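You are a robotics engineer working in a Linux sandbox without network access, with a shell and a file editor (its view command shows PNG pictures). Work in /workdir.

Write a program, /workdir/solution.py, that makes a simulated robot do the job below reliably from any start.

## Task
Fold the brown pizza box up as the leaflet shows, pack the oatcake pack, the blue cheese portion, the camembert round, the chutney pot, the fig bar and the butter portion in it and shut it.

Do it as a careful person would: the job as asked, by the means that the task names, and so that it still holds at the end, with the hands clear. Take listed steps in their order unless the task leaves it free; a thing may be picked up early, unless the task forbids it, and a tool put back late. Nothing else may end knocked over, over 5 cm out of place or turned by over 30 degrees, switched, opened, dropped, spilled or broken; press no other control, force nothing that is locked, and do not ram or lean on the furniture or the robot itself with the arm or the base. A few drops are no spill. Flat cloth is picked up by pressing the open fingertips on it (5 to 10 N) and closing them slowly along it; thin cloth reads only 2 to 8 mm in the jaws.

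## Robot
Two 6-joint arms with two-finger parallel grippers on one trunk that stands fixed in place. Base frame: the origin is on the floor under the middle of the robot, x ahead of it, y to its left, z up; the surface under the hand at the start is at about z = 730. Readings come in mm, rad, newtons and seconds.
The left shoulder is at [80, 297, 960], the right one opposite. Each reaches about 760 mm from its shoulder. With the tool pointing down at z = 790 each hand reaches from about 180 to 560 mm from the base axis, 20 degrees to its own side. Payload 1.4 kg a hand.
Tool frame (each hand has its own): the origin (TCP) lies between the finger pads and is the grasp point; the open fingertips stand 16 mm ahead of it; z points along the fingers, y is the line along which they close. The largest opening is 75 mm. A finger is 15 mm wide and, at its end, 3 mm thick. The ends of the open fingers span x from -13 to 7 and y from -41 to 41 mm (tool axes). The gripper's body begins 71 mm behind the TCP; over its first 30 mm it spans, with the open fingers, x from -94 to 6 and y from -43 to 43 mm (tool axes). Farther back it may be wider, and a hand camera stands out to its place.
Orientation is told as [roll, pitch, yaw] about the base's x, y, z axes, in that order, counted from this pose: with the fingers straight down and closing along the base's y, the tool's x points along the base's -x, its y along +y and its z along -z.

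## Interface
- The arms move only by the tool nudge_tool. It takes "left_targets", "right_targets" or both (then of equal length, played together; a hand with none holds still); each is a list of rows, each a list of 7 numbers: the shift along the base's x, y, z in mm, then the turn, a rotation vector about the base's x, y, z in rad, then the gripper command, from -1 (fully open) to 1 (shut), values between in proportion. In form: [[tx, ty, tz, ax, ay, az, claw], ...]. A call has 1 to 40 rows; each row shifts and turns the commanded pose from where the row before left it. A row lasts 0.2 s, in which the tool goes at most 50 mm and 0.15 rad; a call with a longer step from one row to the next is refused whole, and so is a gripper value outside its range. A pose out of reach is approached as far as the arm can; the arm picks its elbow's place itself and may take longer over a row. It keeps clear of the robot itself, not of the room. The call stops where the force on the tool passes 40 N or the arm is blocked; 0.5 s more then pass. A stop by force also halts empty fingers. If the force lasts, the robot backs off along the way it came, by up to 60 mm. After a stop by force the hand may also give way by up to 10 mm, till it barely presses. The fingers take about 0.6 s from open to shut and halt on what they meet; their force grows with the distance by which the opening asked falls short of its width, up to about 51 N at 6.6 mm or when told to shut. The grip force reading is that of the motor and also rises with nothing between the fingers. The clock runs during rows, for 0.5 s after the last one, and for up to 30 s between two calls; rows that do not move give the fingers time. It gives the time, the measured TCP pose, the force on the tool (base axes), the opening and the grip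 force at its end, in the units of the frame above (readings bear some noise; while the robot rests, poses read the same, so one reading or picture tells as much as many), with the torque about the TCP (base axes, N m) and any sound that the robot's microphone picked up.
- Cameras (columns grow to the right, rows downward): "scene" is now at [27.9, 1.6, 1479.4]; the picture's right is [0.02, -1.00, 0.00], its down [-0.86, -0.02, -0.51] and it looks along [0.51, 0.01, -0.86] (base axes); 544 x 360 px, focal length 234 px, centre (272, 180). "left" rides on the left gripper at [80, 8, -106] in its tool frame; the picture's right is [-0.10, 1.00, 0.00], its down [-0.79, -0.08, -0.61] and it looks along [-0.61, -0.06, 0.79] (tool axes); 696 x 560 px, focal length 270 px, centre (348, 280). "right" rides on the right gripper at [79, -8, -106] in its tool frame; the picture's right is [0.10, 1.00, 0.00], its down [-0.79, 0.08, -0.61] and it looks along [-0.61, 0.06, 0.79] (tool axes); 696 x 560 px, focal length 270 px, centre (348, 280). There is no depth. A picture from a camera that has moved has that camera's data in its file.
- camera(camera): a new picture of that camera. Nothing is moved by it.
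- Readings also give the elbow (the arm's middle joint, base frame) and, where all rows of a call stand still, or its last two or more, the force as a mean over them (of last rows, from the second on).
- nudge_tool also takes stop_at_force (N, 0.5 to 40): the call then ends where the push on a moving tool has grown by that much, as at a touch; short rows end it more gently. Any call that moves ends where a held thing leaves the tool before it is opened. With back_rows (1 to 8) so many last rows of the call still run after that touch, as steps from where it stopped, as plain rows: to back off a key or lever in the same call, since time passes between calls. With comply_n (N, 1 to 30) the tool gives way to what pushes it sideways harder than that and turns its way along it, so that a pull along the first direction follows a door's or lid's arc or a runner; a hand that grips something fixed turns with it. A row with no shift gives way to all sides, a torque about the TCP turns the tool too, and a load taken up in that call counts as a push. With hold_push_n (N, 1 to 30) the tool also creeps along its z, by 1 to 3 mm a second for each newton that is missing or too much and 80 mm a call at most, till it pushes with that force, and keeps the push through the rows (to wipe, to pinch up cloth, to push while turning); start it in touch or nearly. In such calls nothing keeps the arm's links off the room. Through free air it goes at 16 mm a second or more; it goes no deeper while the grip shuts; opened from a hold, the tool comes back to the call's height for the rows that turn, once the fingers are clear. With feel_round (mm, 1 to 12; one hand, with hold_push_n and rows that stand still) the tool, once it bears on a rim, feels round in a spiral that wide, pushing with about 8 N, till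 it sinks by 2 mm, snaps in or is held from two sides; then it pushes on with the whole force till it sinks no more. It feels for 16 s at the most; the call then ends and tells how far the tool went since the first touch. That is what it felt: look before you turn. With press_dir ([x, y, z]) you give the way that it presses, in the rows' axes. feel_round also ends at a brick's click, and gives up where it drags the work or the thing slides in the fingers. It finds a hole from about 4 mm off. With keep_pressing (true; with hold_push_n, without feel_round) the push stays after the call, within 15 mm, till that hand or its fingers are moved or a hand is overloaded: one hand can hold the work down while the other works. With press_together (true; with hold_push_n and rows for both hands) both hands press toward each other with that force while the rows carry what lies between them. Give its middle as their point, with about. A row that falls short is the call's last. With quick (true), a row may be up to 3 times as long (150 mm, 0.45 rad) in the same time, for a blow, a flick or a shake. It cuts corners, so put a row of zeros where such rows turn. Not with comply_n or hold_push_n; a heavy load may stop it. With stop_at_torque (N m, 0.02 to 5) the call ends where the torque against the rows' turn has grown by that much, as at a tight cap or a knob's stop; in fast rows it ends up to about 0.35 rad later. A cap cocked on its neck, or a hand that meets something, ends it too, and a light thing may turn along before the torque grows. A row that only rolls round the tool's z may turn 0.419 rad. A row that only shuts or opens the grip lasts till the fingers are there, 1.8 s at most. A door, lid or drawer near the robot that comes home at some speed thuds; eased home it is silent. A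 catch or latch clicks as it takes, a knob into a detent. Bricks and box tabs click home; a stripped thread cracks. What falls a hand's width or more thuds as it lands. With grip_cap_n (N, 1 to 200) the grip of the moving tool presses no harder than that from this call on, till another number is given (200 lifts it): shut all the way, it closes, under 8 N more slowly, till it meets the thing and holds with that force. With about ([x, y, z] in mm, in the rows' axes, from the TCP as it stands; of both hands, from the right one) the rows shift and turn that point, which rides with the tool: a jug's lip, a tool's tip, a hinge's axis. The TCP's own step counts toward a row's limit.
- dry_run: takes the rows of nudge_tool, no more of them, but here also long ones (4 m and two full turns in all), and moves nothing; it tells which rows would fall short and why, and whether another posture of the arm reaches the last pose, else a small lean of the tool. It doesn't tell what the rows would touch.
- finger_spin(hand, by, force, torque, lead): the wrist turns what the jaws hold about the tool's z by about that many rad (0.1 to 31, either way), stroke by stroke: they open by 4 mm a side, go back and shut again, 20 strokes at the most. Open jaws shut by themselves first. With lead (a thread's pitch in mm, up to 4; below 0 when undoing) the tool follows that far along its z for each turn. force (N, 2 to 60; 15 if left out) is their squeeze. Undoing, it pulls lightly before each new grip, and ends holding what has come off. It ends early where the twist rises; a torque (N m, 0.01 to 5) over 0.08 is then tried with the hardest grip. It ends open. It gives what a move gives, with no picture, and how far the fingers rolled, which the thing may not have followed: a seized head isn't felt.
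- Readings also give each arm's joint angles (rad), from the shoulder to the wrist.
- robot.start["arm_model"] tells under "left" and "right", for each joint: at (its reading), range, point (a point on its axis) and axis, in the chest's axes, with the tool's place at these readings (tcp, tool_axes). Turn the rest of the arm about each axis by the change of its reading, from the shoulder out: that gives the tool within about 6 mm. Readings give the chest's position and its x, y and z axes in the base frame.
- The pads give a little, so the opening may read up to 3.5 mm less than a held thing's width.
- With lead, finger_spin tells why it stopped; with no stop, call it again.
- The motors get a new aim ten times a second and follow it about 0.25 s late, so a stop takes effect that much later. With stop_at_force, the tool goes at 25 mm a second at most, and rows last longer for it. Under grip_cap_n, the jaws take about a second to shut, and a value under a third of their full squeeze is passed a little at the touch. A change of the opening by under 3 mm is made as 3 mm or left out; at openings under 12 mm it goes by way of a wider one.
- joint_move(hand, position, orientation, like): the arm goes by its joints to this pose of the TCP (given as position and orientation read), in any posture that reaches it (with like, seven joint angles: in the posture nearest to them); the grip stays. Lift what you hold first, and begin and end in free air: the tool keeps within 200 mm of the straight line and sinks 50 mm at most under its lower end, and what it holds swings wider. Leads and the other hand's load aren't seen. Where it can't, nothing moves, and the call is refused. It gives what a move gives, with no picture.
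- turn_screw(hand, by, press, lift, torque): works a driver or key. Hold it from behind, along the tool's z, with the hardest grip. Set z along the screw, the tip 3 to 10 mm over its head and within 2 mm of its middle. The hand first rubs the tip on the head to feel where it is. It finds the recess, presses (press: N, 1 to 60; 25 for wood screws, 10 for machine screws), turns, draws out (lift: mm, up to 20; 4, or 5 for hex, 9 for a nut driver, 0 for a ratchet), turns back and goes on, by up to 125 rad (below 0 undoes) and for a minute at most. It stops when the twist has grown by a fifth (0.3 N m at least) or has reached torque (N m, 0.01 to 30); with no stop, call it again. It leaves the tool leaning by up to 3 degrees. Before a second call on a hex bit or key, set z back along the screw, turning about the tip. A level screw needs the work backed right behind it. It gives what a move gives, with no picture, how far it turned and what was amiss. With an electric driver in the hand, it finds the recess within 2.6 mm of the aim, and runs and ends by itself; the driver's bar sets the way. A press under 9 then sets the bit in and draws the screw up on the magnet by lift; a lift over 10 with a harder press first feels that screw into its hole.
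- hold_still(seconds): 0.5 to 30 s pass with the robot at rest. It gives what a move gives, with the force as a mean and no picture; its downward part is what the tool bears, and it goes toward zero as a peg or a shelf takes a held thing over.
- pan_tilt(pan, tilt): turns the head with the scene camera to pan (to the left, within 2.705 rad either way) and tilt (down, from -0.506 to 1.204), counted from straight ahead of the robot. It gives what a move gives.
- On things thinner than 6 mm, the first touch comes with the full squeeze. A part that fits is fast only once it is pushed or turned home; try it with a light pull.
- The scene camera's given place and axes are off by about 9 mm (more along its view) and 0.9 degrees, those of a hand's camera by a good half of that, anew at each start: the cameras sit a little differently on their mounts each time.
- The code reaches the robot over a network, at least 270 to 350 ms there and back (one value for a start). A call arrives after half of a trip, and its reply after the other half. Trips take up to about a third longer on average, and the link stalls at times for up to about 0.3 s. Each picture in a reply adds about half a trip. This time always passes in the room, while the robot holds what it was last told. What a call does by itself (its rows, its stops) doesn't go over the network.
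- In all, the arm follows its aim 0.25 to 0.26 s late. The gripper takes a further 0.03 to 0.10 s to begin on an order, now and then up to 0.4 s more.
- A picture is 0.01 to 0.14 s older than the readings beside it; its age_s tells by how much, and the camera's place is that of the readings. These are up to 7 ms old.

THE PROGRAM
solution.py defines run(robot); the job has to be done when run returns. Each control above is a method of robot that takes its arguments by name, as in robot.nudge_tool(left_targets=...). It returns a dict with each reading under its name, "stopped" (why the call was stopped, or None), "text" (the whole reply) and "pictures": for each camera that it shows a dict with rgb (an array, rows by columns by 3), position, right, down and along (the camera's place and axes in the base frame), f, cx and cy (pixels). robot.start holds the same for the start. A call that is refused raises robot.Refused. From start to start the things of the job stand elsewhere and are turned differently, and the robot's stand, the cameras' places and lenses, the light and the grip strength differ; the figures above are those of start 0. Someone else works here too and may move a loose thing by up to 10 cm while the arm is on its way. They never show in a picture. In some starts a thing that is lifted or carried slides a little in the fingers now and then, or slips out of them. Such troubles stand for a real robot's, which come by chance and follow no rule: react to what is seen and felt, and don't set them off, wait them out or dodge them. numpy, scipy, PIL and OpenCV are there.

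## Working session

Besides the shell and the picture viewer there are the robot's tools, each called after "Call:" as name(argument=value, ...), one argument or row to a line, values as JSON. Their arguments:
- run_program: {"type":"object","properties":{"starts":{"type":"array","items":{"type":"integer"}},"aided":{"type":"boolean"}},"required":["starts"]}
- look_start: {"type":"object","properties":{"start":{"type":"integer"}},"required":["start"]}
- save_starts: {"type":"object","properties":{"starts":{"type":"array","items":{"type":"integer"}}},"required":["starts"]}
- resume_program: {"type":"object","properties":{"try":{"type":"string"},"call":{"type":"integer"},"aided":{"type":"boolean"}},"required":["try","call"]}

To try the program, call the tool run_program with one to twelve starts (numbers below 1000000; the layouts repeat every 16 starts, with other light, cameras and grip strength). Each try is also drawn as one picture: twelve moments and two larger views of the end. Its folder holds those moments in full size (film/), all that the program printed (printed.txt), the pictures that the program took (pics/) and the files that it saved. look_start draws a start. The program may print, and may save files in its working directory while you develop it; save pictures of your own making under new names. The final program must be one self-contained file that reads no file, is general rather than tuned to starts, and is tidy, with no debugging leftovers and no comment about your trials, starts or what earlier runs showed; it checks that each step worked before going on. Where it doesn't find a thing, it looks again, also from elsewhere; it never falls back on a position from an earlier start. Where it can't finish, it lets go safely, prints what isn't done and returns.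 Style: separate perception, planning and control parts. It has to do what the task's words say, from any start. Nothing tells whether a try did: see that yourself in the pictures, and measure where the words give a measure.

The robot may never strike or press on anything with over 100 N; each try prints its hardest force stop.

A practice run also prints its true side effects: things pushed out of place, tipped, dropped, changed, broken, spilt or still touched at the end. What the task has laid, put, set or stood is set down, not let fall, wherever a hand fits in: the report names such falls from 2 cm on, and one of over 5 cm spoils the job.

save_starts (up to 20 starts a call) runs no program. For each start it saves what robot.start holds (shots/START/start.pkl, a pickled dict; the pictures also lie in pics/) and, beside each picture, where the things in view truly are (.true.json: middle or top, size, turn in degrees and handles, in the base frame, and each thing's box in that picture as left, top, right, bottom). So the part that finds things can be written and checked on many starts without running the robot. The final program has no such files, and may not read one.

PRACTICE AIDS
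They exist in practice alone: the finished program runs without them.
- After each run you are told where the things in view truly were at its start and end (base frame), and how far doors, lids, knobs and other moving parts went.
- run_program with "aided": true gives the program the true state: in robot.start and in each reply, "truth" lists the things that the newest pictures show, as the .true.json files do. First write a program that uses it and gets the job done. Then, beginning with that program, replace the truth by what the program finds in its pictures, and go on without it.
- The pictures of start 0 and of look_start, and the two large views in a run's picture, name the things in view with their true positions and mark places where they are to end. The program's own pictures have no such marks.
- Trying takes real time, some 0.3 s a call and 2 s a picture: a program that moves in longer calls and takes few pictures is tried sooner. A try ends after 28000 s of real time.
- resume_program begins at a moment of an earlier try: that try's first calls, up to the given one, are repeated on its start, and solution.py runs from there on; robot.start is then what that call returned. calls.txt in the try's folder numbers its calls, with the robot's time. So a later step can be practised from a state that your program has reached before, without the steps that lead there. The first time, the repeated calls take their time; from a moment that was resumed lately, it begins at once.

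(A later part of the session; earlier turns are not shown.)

```bash
cd /workdir; ls
```

```text
an21.py
an25.py
cal.py
cal2.py
cal3.pkl
ctl.py
ctl2.py
e1.py
e10.py
e11.py
e12.py
e13.py
e14.py
e15.py
e16.py
e17.py
e18.py
e19.py
e2.py
e20.py
e21.py
e22.py
e23.py
e24.py
e25.py
e26.py
e27.py
e3.py
e4.py
e5.py
e6.py
e7.py
e8.py
e9.py
fake.py
fitc.py
g1.py
g2.py
kin.py
lay.py
mk.sh
mont.py
pics
prim.py
prim_old.py
reach.py
rect.py
runs
shots
show.py
solution.py
start0
top.py
v
```

```bash
cd /workdir; cat prim.py; cat e27.py; cat mk.sh
```

```text
UP=np.array([0,0,1.])
def ang(C,n,k=0): return k if C.fake else C.T['box '+n]['now']
def rot(ax,deg): return Rot.from_rotvec(np.array(ax,float)/np.linalg.norm(ax)*d(deg)).as_matrix()
class Crease:
    def __init__(s,c,e,L,sgn,lean=0): s.c,s.e,s.L,s.sgn,s.lean=c,np.array(e,float),L,sgn,lean
    def R(s,ph): return toolR(s.e*np.sin(d(ph))-UP*np.cos(d(ph)),-s.sgn*s.e)@rot([0,1,0],-s.lean)
    def wv(s,a,th,ph):
        x,z=a+s.L*np.cos(d(th))+1.5*np.sin(d(th)),s.L*np.sin(d(th))-1.5*np.cos(d(th))-1.5
        return x*np.cos(d(ph))+z*np.sin(d(ph)),-x*np.sin(d(ph))+z*np.cos(d(ph))
def snd(C,H,rows,**kw): return C.send(**{H.name:rows},**kw)
def can(H,p,R,g=0,w=0): return H.arm.solve(p-R@tipoff(g,w),R)[1]<.1
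def pin(C,H,p,az,ph,g=1,N=14,w=50):
    e=rot(UP,az)@C.B[:,0]
    for ph in range(ph,70,3):
        R=toolR(e*np.sin(d(ph))-UP*np.cos(d(ph)),-g*e)
        if can(H,p+e*8,R,g,w) and can(H,p+UP*50,R,g,w): break
    snd(C,H,H.to(p+UP*50,R,w,side=g,speed=200,turn=.7)+H.still(2)+H.to(p+UP*3,R,side=g,speed=80)+H.still(1)+H.to(p,R,f=-N*UP,side=g))
def unpin(C,H,up=70):
    p,R=H.arm.fk(H.goal); g=H.side; p=p+R@tipoff(g,H.w); snd(C,H,H.to(p+UP*3,R,side=g)+H.to(p+UP*up,R,side=g))
def brace(H,f):
    p,R=H.arm.fk(H.goal); return H.to(p+R@tipoff(H.side,H.w),R,f=f,side=H.side)
def land(C,H,K,a,ph,N,load,w=75):
    p=K.c-a*K.e; g=K.sgn
    snd(C,H,H.to(p+UP*max(65,H.p[2]-760),K.R(ph),w,side=g,speed=200,turn=.7)+H.still(2)+H.to(p+UP*3,K.R(ph),side=g,speed=80)+H.still(1)+H.to(p,K.R(ph),f=-N*UP,side=g,load=g*load)); return p
def leave(C,H,K,p,ph,w,name):
    g=K.sgn
    snd(C,H,H.to(p,K.R(ph),H.width,f=-6*UP,side=g,sq=2)+H.to(p,K.R(ph),w,f=-6*UP,side=g),grip_cap_n=200)
    snd(C,H,H.to(p+UP*5,K.R(ph),side=g)+H.to(p+UP*65,K.R(0),side=g))
    if H.robot_stop: C.sync(H)
    C.pic(); C.say(name+' up'); C.reframe()
def lift(C,H,K,name,a=18,N=20,S=14,top=20):
    g=K.sgn; p=land(C,H,K,a,-3,N,.4); F=-N*UP-3*K.e
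    snd(C,H,H.to(p,K.R(-3),K.L+a-2,f=F,side=g,load=.6*g,sq=8)+H.still(2),grip_cap_n=S); w=H.width
    snd(C,H,H.to(p,K.R(8),w,f=F,side=g,sq=25,turn=.14)+H.to(p,K.R(top),w,f=F,side=g,sq=25,turn=.25)); C.pic(); C.say(name+' rolled')
    leave(C,H,K,p,top-12,75,name)
def corner(C,H,K,th0,name,top=52,hold=10):
    g=K.sgn; e=K.e; ax=np.cross(e,UP); a=6 if th0<20 else 4; N=19; w=K.wv(a,th0,-3)[0]
    while not can(H,K.c+4*e,K.R(top+2),g,45): top-=2
    land(C,H,K,a,-3,N,.6 if th0<15 else 1,min(w+20,75)); p=K.c-2*e
    snd(C,H,H.to(p,K.R(-3),w,f=-N*UP-2*e,side=g,sq=10 if th0<22 else 75)+H.still(2 if th0<22 else 8),grip_cap_n=12 if th0<22 else 17); C.pic(); C.say(name+' closed')
    if H.width>14:
        snd(C,H,H.to(p,K.R(top*.5),H.width,f=-17*UP-e,side=g,sq=25,m=.3*ax,turn=.3)+H.to(p,K.R(top),H.width,f=-13*UP,side=g,sq=25,m=.45*ax,turn=.25),grip_cap_n=13); C.pic(); C.say(name+f' roll {top}')
        leave(C,H,K,K.c-4*e,top-30,68,name); return False
    pose=lambda t:(K.c-1.5*UP+6*(UP*np.cos(d(t))-e*np.sin(d(t))),K.R(t)); rows=H.to(*pose(0),3,sq=75,f=-6*UP,m=.5*ax)
    for t in np.linspace(0,top,10)[1:]: rows+=H.to(*pose(t),sq=75,f=-7*UP,m=.75*ax)
    snd(C,H,rows+H.still(3),grip_cap_n=45); C.pic(); C.say(name+f' top {top}'); C.wait(hold); rows=[]
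    for t in np.linspace(top,-3,10)[1:]: rows+=H.to(*pose(t),sq=75,f=-4*UP)
    p,R=pose(-3); snd(C,H,rows+H.to(p,R,36)+H.still(1)+H.to(p+UP*65,R),grip_cap_n=200); C.pic(); C.say(name+' up'); C.reframe(); return True
def side(C,sx,n):
    K=lambda: Crease(C.W(94*sx,0,3),sx*C.B[:,0],49,sx); th=0
    for k in range(6):
        if th<7: lift(C,C.Rt,K(),n[0]+' lift',top=24)
        elif corner(C,C.Rt,K(),th,n[0]+' corner') or C.fake: break
        th=ang(C,n,10)
def ear(C,H,sx,sy,lean,name,top=150,r=42,u=22):
    X,Y=C.B[:,0],C.B[:,1]
    def pose(th):
        e=rot(ax,sx*sy*th)@(sy*Y); return c+r*e,toolR(-ax,np.cross(-ax,sx*e))
    for lean in range(lean,-10,-2):
        ax=UP*np.cos(d(lean))+sx*X*np.sin(d(lean)); c=C.W(94*sx,95.5*sy,1.5)+ax*u
        if all(can(H,pose(t)[0]+UP*z,pose(t)[1]) for t,z in((0,50),(45,10),(85,50))): break
    print('lean',lean)
    p,R=pose(0)
    snd(C,H,H.to(p+UP*45,R,45,speed=200,turn=.7)+H.still(2)+H.to(p,R,speed=70)+H.to(p,R,3,sq=10)+H.still(3),grip_cap_n=18); C.say(name+' closed'); rows=[]
    for th in np.linspace(0,top,26)[1:]: rows+=H.to(*pose(th),sq=10,m=ax*sx*sy*.15)
    snd(C,H,rows+H.still(10)); C.pic(); C.say(name+' top'); rows=[]
    for th in np.linspace(top,85,12)[1:]: rows+=H.to(*pose(th),sq=10)
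    p,R=pose(85); snd(C,H,rows+H.still(1)+H.to(p,R,28)+H.still(2)+H.to(p+UP*45,R),grip_cap_n=200); C.pic(); C.say(name+' up'); C.reframe()
def ears(C):
    H,L=C.Rt,C.L
    for sx,at,az,order in((-1,(70,185),-100,(1,-1)),(1,(-60,185),-80,(-1,1))):
        if sx<0: snd(C,H,H.to(C.W(-20,-60,110),ori(d([0,0,0])),speed=200))
        pin(C,L,C.W(*at,3),az,46)
        for sy in order: ear(C,H,sx,sy,8,'ear'+'nf'[sx>0]+'BF'[sy>0])
        unpin(C,L,40)
def run(robot):
    C=Ctl(robot); H=C.Rt; H.setoff(OFF3['right']); C.L.setoff(OFF3['left']); C.reframe(); W=C.W
    drag(C,np.array([420,-185.]),at=(0,-70))
    side(C,-1,'right side')
    C.send(H.to(W(60,-20,110),ori(d([0,0,80])),speed=200))
    side(C,1,'left side')
    ears(C)
#!/bin/bash
(cat kin.py; sed '/^def pinch/,$d' ctl2.py; cat prim.py $1.py) > solution.py; python3 fake.py ${2:-3} 2>&1 | grep -E 'IK short|REFUSED|PLATE|ARMGAP|Error|Traceback|File|END' | head -${3:-12}
```

```bash
cd /workdir; cat ctl2.py; cat kin.py
```

```text
FRIC=np.array([0.0048,0.017,0.012,0.013,0.012,0.010])
KP=np.array([80,80,80,10,10,10.])
FLEX=np.radians([.2,.03,.11,.4,.32,.3])
d=np.radians
np.set_printoptions(precision=1,suppress=True,linewidth=170)
def grav(A,q):
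    p,R,P,X=A.chain(q); M=[((P[1]+P[2])/2,1.4,2),((P[2]+P[3])/2,1.0,3),((P[3]+P[4])/2,.45,4),(P[5],.4,5),(p+R@[-30,0,-80],.75,6)]
    return np.array([sum(-9.81*m*((c-P[j])[1]*X[j][0]-(c-P[j])[0]*X[j][1]) for c,m,k in M if k>j)/1000 for j in range(6)])
def toolR(z,y):
    z=np.array(z,float); z/=np.linalg.norm(z); y=np.array(y,float); y-=z*(y@z); y/=np.linalg.norm(y)
    return np.c_[np.cross(y,z),y,z]
def tipoff(side,w): return np.array([0,side*w/2,16.])
class Hand:
    def __init__(s,st,name):
        s.name=name; s.arm=Arm(st,name); s.off=np.zeros(6); s.tau=np.zeros(6); s.read(st)
        s.cp,s.cR=s.arm.fk(s.qm); s.cp,s.cR=np.array(st[name+'_position']),ori(st[name+'_orientation']); s.cq=s.qm.copy(); s.goal=s.q.copy(); s.lead=np.zeros(6); s.u=s.qm.copy()
        s.w=75.; s.sq=0.; s.f=np.zeros(3); s.load=0.; s.side=0; s.m=np.zeros(3); s.robot_stop=False
    def setoff(s,off): s.goal=s.goal+off-s.off; s.off=np.array(off)
    def read(s,r):
        h=s.name; s.qm,_=s.arm.ik(np.array(r[h+'_position']),ori(r[h+'_orientation']),np.array(r[h+'_joint angles'])[IDX])
        s.q=s.qm+s.off+FLEX*(grav(s.arm,s.qm)-s.tau); s.p,s.R=s.arm.fk(s.q)
        s.width=r[h+'_gripper_width']; s.force=np.array(r[h+'_ft_force']); s.mom=np.array(r[h+'_moment']); s.grip=r[h+'_gripper_force']
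    def felt(s):
        p,R,P,A=s.arm.chain(s.q); J=np.cross(A,p+R@tipoff(s.side,s.width)-P)/1000; w=1/(FRIC*KP)
        return np.linalg.lstsq(J*w[:,None],KP*(s.cq-s.qm-s.lead*.5)*w,rcond=None)[0]
    def tip(s): return s.p+s.R@tipoff(s.side,s.width)
    def resync(s,r):
        s.tau=np.zeros(6); s.read(r); s.cp,s.cR=np.array(r[s.name+'_position']),ori(r[s.name+'_orientation']); s.cq=s.qm.copy(); s.u=s.qm.copy(); s.goal=s.q.copy(); s.lead=np.zeros(6); s.f=np.zeros(3); s.m=np.zeros(3)
    def claw(s): return float(np.clip(1-2*(s.w-s.sq)/75.,-1,1))
    def row(s,q):
        s.goal=q.copy(); p,R,P,A=s.arm.chain(q); s.tau=np.cross(A,p+R@tipoff(s.load,s.w)-P)@s.f/1000+A@s.m
        u=q-s.off-FLEX*grav(s.arm,q)+s.tau*(FLEX+1/KP)
        s.lead=np.clip(s.lead+4*(u-s.u),-FRIC,FRIC); s.u=u
        s.cq=np.clip(u+s.lead,s.arm.rng[:,0]+0.01,s.arm.rng[:,1]-0.01); p,R=s.arm.fk(s.cq)
        step=np.r_[p-s.cp,Rot.from_matrix(R@s.cR.T).as_rotvec()]; s.cp,s.cR=p,R
        n=int(max(np.linalg.norm(step[:3])/49,np.linalg.norm(step[3:])/.148))+1
        return [[*map(float,step/n),s.claw()]]*n
    def to(s,p,R,w=None,f=(0,0,0),side=0,load=None,sq=0.,speed=120.,turn=.55,m=(0,0,0)):
        w0,f0,l0,s0,m0=s.w,s.f,s.load,s.sq,s.m; w=w0 if w is None else w; f=np.array(f,float); m=np.array(m,float); load=side if load is None else load; s.side=side
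        p0,Ra=s.arm.fk(s.goal); p0=p0+Ra@tipoff(side,w0); rv=Rot.from_matrix(R@Ra.T).as_rotvec(); p=np.array(p,float); rows=[]
        n=int(max(np.linalg.norm(p-p0)/(speed*.2),np.linalg.norm(rv)/(turn*.2),np.linalg.norm(f-f0)/4,abs(w-w0)/(speed*.2)))+1
        for k in np.arange(1,n+1)/n:
            s.w,s.f,s.load,s.sq,s.m=w0+(w-w0)*k,f0+(f-f0)*k,l0+(load-l0)*k,sq,m0+(m-m0)*k; Rk=Rot.from_rotvec(rv*k).as_matrix()@Ra
            q,e=s.arm.ik(p0+(p-p0)*k-Rk@tipoff(side,s.w),Rk,s.goal); rows+=s.row(q)
        if e>1: print('IK short',s.name,p,round(e,1))
        return rows
    def still(s,n): return [[0.]*6+[s.claw()]]*n
STATE=('cp','cR','cq','goal','lead','u','w','sq','f','load','side','m','tau','off')
def bad(k):
    assert 'out of reach' not in k
class Ctl:
    def __init__(s,robot,resume=None):
        s.states={}; s.robot=robot; st=robot.start; s.H={h:Hand(st,h) for h in('left','right')}; s.L=s.H['left']; s.Rt=s.H['right']; s.last=st; s.n=0; s.log=[]; s.moves=[]; s.fake=type(robot).__name__=='Fake'; s.T={}; s.note(st)
        import atexit; atexit.register(s.save)
        if resume and not s.fake:
            import glob; D=glob.glob(f'/workdir/runs/{resume[0]}*')[0]; s.n=resume[1]; s.states={k:v for k,v in pickle.load(open(D+'/states.pkl','rb')).items() if k<=s.n}
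            for h,H in s.H.items(): H.__dict__.update(s.states[max(s.states)][h]); H.read(st)
    def note(s,r):
        s.new=set()
        for t in r.get('truth') or []: s.T[t['name'].replace('brown pizza ','')]=t; s.new.add(t['name'].replace('brown pizza ',''))
    def send(s,right=None,left=None,**kw):
        rows={h:v for h,v in(('right',right),('left',left)) if v}; n=max(len(v) for v in rows.values())
        for h in rows: rows[h]=rows[h]+s.H[h].still(n-len(rows[h]))
        for k in range(0,n,40):
            r=s.robot.nudge_tool(**{h+'_targets':v[k:k+40] for h,v in rows.items()},**kw); s.n+=1; s.take(r)
            if r['stopped']:
                print('STOP',r['stopped'][:170])
                for h in rows: s.H[h].resync(r); s.H[h].robot_stop=True
                break
        s.moves.append({h:(H.cq.copy(),H.qm.copy(),H.force,H.mom,H.f,H.lead.copy()) for h,H in s.H.items()})
        s.states[s.n]={h:{k:getattr(H,k) for k in STATE} for h,H in s.H.items()}
        return r
    def sync(s,H):
        H.robot_stop=False
        if s.fake: return
        p,R=H.cp,H.cR; r=s.robot.joint_move(hand=H.name,position=list(map(float,p)),orientation=list(map(float,rpy(R)))); s.n+=1; s.take(r)
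    def wait(s,t): s.take(s.robot.hold_still(seconds=t)); s.n+=1
    def take(s,r):
        s.last=r; s.note(r)
        for H in s.H.values(): H.read(r)
        for k,v in r.items():
            if k not in ('stopped','text','time_s','chest position','chest axes','head pan, tilt','truth','pictures') and not k.startswith(('left_','right_')) and 'joints allow' not in k and not k.startswith('stop'):
                print('EXTRA',s.n,k,str(v)[:150]); bad(k)
    def pic(s,cam='right'):
        r=s.robot.camera(camera=cam); s.n+=1; P=dict(r['pictures'][cam]); P['cam']=cam; P['truth']=r.get('truth'); P['n']=s.n; s.note(r)
        P['hands']={h:(H.qm.copy(),H.tau.copy(),H.width) for h,H in s.H.items()}; s.log.append(P); P['rgb']=np.array(P['rgb']); return P
    def say(s,tag='',h='right'):
        H=s.H[h]; g,Rg=H.arm.fk(H.goal); t=H.p+H.R@tipoff(H.side,H.width); f=lambda v:' '.join(f'{x:.0f}' for x in v)
        ang=' '.join(f"{n[4:].replace('right ','n').replace('left ','f').replace('front','F').replace('back','B').replace(' ','')}={t['now']:.0f}" for n,t in s.T.items() if n in s.new and abs(t.get('now',0))>=.8); b=s.T['box']
        print(s.n,tag,f"tip({f((t-s.c)@s.B)}) e({f((t-g-Rg@tipoff(H.side,H.w))@s.B)}) r({f(np.degrees(Rot.from_matrix(H.R@Rg.T).as_rotvec())@s.B)}) f({f(H.felt()@s.B*10)}) w{H.width:.0f} g{H.grip:.0f} | {ang} [{f(b['centre'][:2])} {b['yaw']%360-180:.0f} t{b['tilt']}]")
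    def save(s):
        for n in('states','log','moves'): pickle.dump(getattr(s,n),open(n+'.pkl','wb'))
    def frame(s,c,yaw): s.B=Rot.from_euler('z',np.radians(yaw)).as_matrix(); s.c=np.array([c[0],c[1],730.])
    def reframe(s):
        if s.fake and hasattr(s,'c'): return
        b=s.T['box']; s.frame(b['centre'],b['yaw']+180.)
    def W(s,*p): return s.c+s.B@np.array(p,float)
def drag(C,goal,at=(0,-60)):
    R=ori(d([0,0,0])); W=C.W; H=C.Rt; p=W(*at,3)
    C.send(H.to(p+[0,0,50],R,75,speed=200)); C.send(H.to(p+[0,0,5],R,speed=80)+H.to(p,R,f=[0,0,-8]))
    for k in range(4):
        C.reframe(); e=np.r_[goal-C.c[:2],0]
        if np.linalg.norm(e)<4: break
        p=p+e; C.send(H.to(p,R,f=3.5*e/np.linalg.norm(e)+[0,0,-8],speed=60))
        if C.fake: C.c=C.c+e
    C.send(H.to(p,R)+H.to(p+[0,0,60],R)); C.reframe(); C.say('dragged')
OFF3={'right':d([1.29,-0.25,0.22,-2.35,1.88,0.6]),'left':d([0.34,2.02,-3.61,2.23,2.49,-2.04])}
def pinch(C,H,c,e,L,th0,th1,name,a=None,N=18,S=12,phmax=35,pull=0,cam='right',sgn=1,verbose=True):
    """c: crease point on the card's top (base frame), e: outward unit vector"""
    e=np.array(e,float); up=np.array([0,0,1.])
    def RR(t): return toolR(e*np.sin(d(t))-up*np.cos(d(t)),-sgn*e)
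    def wv(th,ph): return a*np.cos(d(ph))+L*np.cos(d(th-ph))+3*np.sin(d(th-ph)),-a*np.sin(d(ph))+L*np.sin(d(th-ph))-3*np.cos(d(th-ph))
    if a is None: a=min(69-L*np.cos(d(th0))-3*np.sin(d(th0)),40)
    p=c-a*e; F=-N*up-pull*e; ph=-3 if th0<20 else 0
    C.send(H.to(p+up*(20+L*np.sin(d(th0))),RR(ph),75,side=sgn)+H.to(p+up*5,RR(ph),side=sgn,speed=60))
    C.send(H.to(p,RR(ph),f=-N*up,side=sgn,load=sgn*(.4 if th0<20 else 1))); w,v0=wv(th0,ph)
    C.send(H.to(p,RR(ph),w-1,f=F,side=sgn,load=sgn*(.6 if th0<20 else 1),sq=8)+H.still(2),grip_cap_n=S); C.pic(cam); C.say(f'{name} closed',H.name)
    a=H.width-(w-a)+1; p=c-a*e; v0=max(v0,0); rows=[]; T=np.linspace(th0,th1,int((th1-th0)/(2.5 if th0<5 else 5))+1)[1:]
    for k,th in enumerate(T):
        P=np.linspace(-3,phmax,200); P=P[P>=ph-.01]; ph=P[np.argmin(abs(wv(th,P)[1]-(v0 if th0>5 else wv(th0,-3)[1])))]
        rows+=H.to(p,RR(ph),max(wv(th,ph)[0],0),f=F,side=sgn,sq=15)
        if k==len(T)//2 or k==len(T)-1: C.send(rows+H.still(1)); rows=[]; C.pic(cam); C.say(f'{name} th{th:.0f} ph{ph:.0f} w{H.w:.0f} a{a:.0f}',H.name)
    r=max(0.6*(th1-12),th0); ph2=min(ph,max(r-35,0) if r>20 else ph)
    C.send(H.to(p,RR(ph2),min(wv(r,ph2)[0]+10,75),f=-8*up,side=sgn,speed=60),grip_cap_n=200)
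    C.send(H.to(p+up*5,RR(ph2),side=sgn)+H.to(p+up*60,RR(0),side=sgn)); C.pic(cam); C.say(f'{name} up',H.name)
def corner(C,H,c,e,L,th0,phs,name,N=14,S=25,cam='right',sgn=1,hold=0,ph0=-3,shut=False):
    e=np.array(e,float); up=np.array([0,0,1.]); ax=np.cross(e,up)
    def RR(t): return toolR(e*np.sin(d(t))-up*np.cos(d(t)),-sgn*e)
    p=c-3*e; F=-N*up; ph=ph0; w=min(L*np.cos(d(th0-ph))+20,75)
    C.send(H.to(p+up*(20+L*np.sin(d(th0))),RR(ph),w,side=sgn)+H.to(p+up*5,RR(ph),side=sgn,speed=60)+H.to(p,RR(ph),f=F,side=sgn))
    C.send(H.to(p,RR(ph),w-15,f=F,side=sgn,sq=15)+H.still(2),grip_cap_n=S); C.pic(cam); C.say(f'{name} closed',H.name); p=c-e
    for ph in phs:
        if shut: C.send(H.to(p,H.arm.fk(H.goal)[1],H.width,f=F,side=sgn,sq=75,m=H.m)+H.still(5),grip_cap_n=200); C.pic(cam); C.say(f'{name} shut',H.name)
        C.send(H.to(p,RR(ph),H.width,f=F,side=sgn,sq=75 if shut else 15,m=ax*.7,turn=.35)); C.pic(cam); C.say(f'{name} ph{ph}',H.name)
    for k in range(hold): C.wait(15); C.pic(cam); C.say('held',H.name)
    p=c-4*e; C.send(H.to(p,RR(max(ph-45,0)),H.width,f=-8*up,side=sgn,sq=5)+H.to(p,RR(max(ph-45,0)),65,f=-8*up,side=sgn),grip_cap_n=200)
    C.send(H.to(p+up*5,RR(0),side=sgn)+H.to(p+up*60,RR(0),side=sgn)); C.pic(cam); C.say(f'{name} up',H.name)
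import numpy as np, pickle
from scipy.spatial.transform import Rotation as Rot
R0=np.diag([-1.,1.,-1.])
def ori(rpy): return Rot.from_euler('xyz',rpy).as_matrix()@R0
def rpy(R): return Rot.from_matrix(R@R0).as_euler('xyz')
def rod(a,t):
    K=np.array([[0,-a[2],a[1]],[a[2],0,-a[0]],[-a[1],a[0],0]])
    return np.eye(3)+np.sin(t)*K+(1-np.cos(t))*K@K
IDX=[0,1,3,4,5,6]
class Arm:
    def __init__(s,st,h):
        m=st['arm_model'][h]; c=np.array(st['chest position'])
        s.at=np.array(m['at'])[IDX]; s.rng=np.array(m['range'])[IDX]
        s.pt=np.array(m['point'])[IDX]+c; s.ax=np.array(m['axis'])[IDX]; s.ax/=np.linalg.norm(s.ax,axis=1)[:,None]
        s.tcp=np.array(m['tcp'])+c; s.R=Rot.from_matrix(np.array(m['tool_axes']).T).as_matrix()
    def chain(s,q):
        R=np.eye(3);t=np.zeros(3);P=[];A=[]
        for i in range(6):
            P.append(R@s.pt[i]+t);A.append(R@s.ax[i])
            Ri=rod(s.ax[i],q[i]-s.at[i]); t=t+R@(s.pt[i]-Ri@s.pt[i]); R=R@Ri
        return R@s.tcp+t,R@s.R,np.array(P),np.array(A)
    def fk(s,q): return s.chain(q)[:2]
    def jac(s,q):
        p,R,P,A=s.chain(q); return np.vstack([np.cross(A,p-P).T,A.T])
    def ik(s,p,R,q=None,n=60):
        q=np.array(s.at if q is None else q,float)
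        W=np.array([1,1,1,150,150,150.])
        for _ in range(n):
            pc,Rc,P,A=s.chain(q)
            e=np.r_[p-pc,Rot.from_matrix(R@Rc.T).as_rotvec()]*W
            if np.linalg.norm(e)<0.02: break
            J=np.vstack([np.cross(A,pc-P).T,A.T])*W[:,None]
            d=np.linalg.solve(J.T@J+25*np.eye(6),J.T@e); d*=min(1,0.4/np.abs(d).max())
            q=np.clip(q+d,s.rng[:,0],s.rng[:,1])
        return q,np.linalg.norm(e)
    def solve(s,p,R):
        best=None
        for j6 in(0,-1.4,1.4):
            q,e=s.ik(p,R,[np.arctan2(*(p-s.pt[0])[1::-1]),.8,1.4,.8,1.57,j6])
            if e<.1: return q,e
            if best is None or e<best[1]: best=q,e
        return best
def spheres(A,q,w=75):
    p,R,P,X=A.chain(q); S=[]
    for t in np.linspace(0,1,6): S.append([*(P[1]+(P[2]-P[1])*t),45]); S.append([*(P[2]+(P[3]-P[2])*t),45-8*t])
    S.append([*P[3],48]); c=P[5]+X[5]*((P[4]-P[5])@X[5]); u=(P[4]-c)/np.linalg.norm(P[4]-c)
    S+= [[*c,38],[*(c+u*45),38],[*((c+P[3])/2+u*40),38]]
    for x,y,z,r in [(-44,0,-125,34),(-44,0,-90,34),(-70,-35,-87,25),(-70,35,-87,25),(-15,-35,-87,25),(-15,35,-87,25),(92,0,-118,24),(45,0,-130,14),(0,0,-135,14)]+[(x,s*(w/2+t),z,r) for s in(-1,1) for x,z,r,t in[(0,8,9,0),(-8,-12,16,2),(-20,-40,26,5),(-60,-60,20,12),(-15,-60,20,12)]]:
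        S.append([*(p+R@[x,y,z]),r])
    return np.array(S)
def gap(a,b): return (np.linalg.norm(a[:,None,:3]-b[None,:,:3],axis=2)-a[:,None,3]-b[None,:,3]).min()
def start(i): return pickle.load(open(f'/workdir/shots/{i}/start.pkl','rb'))
```

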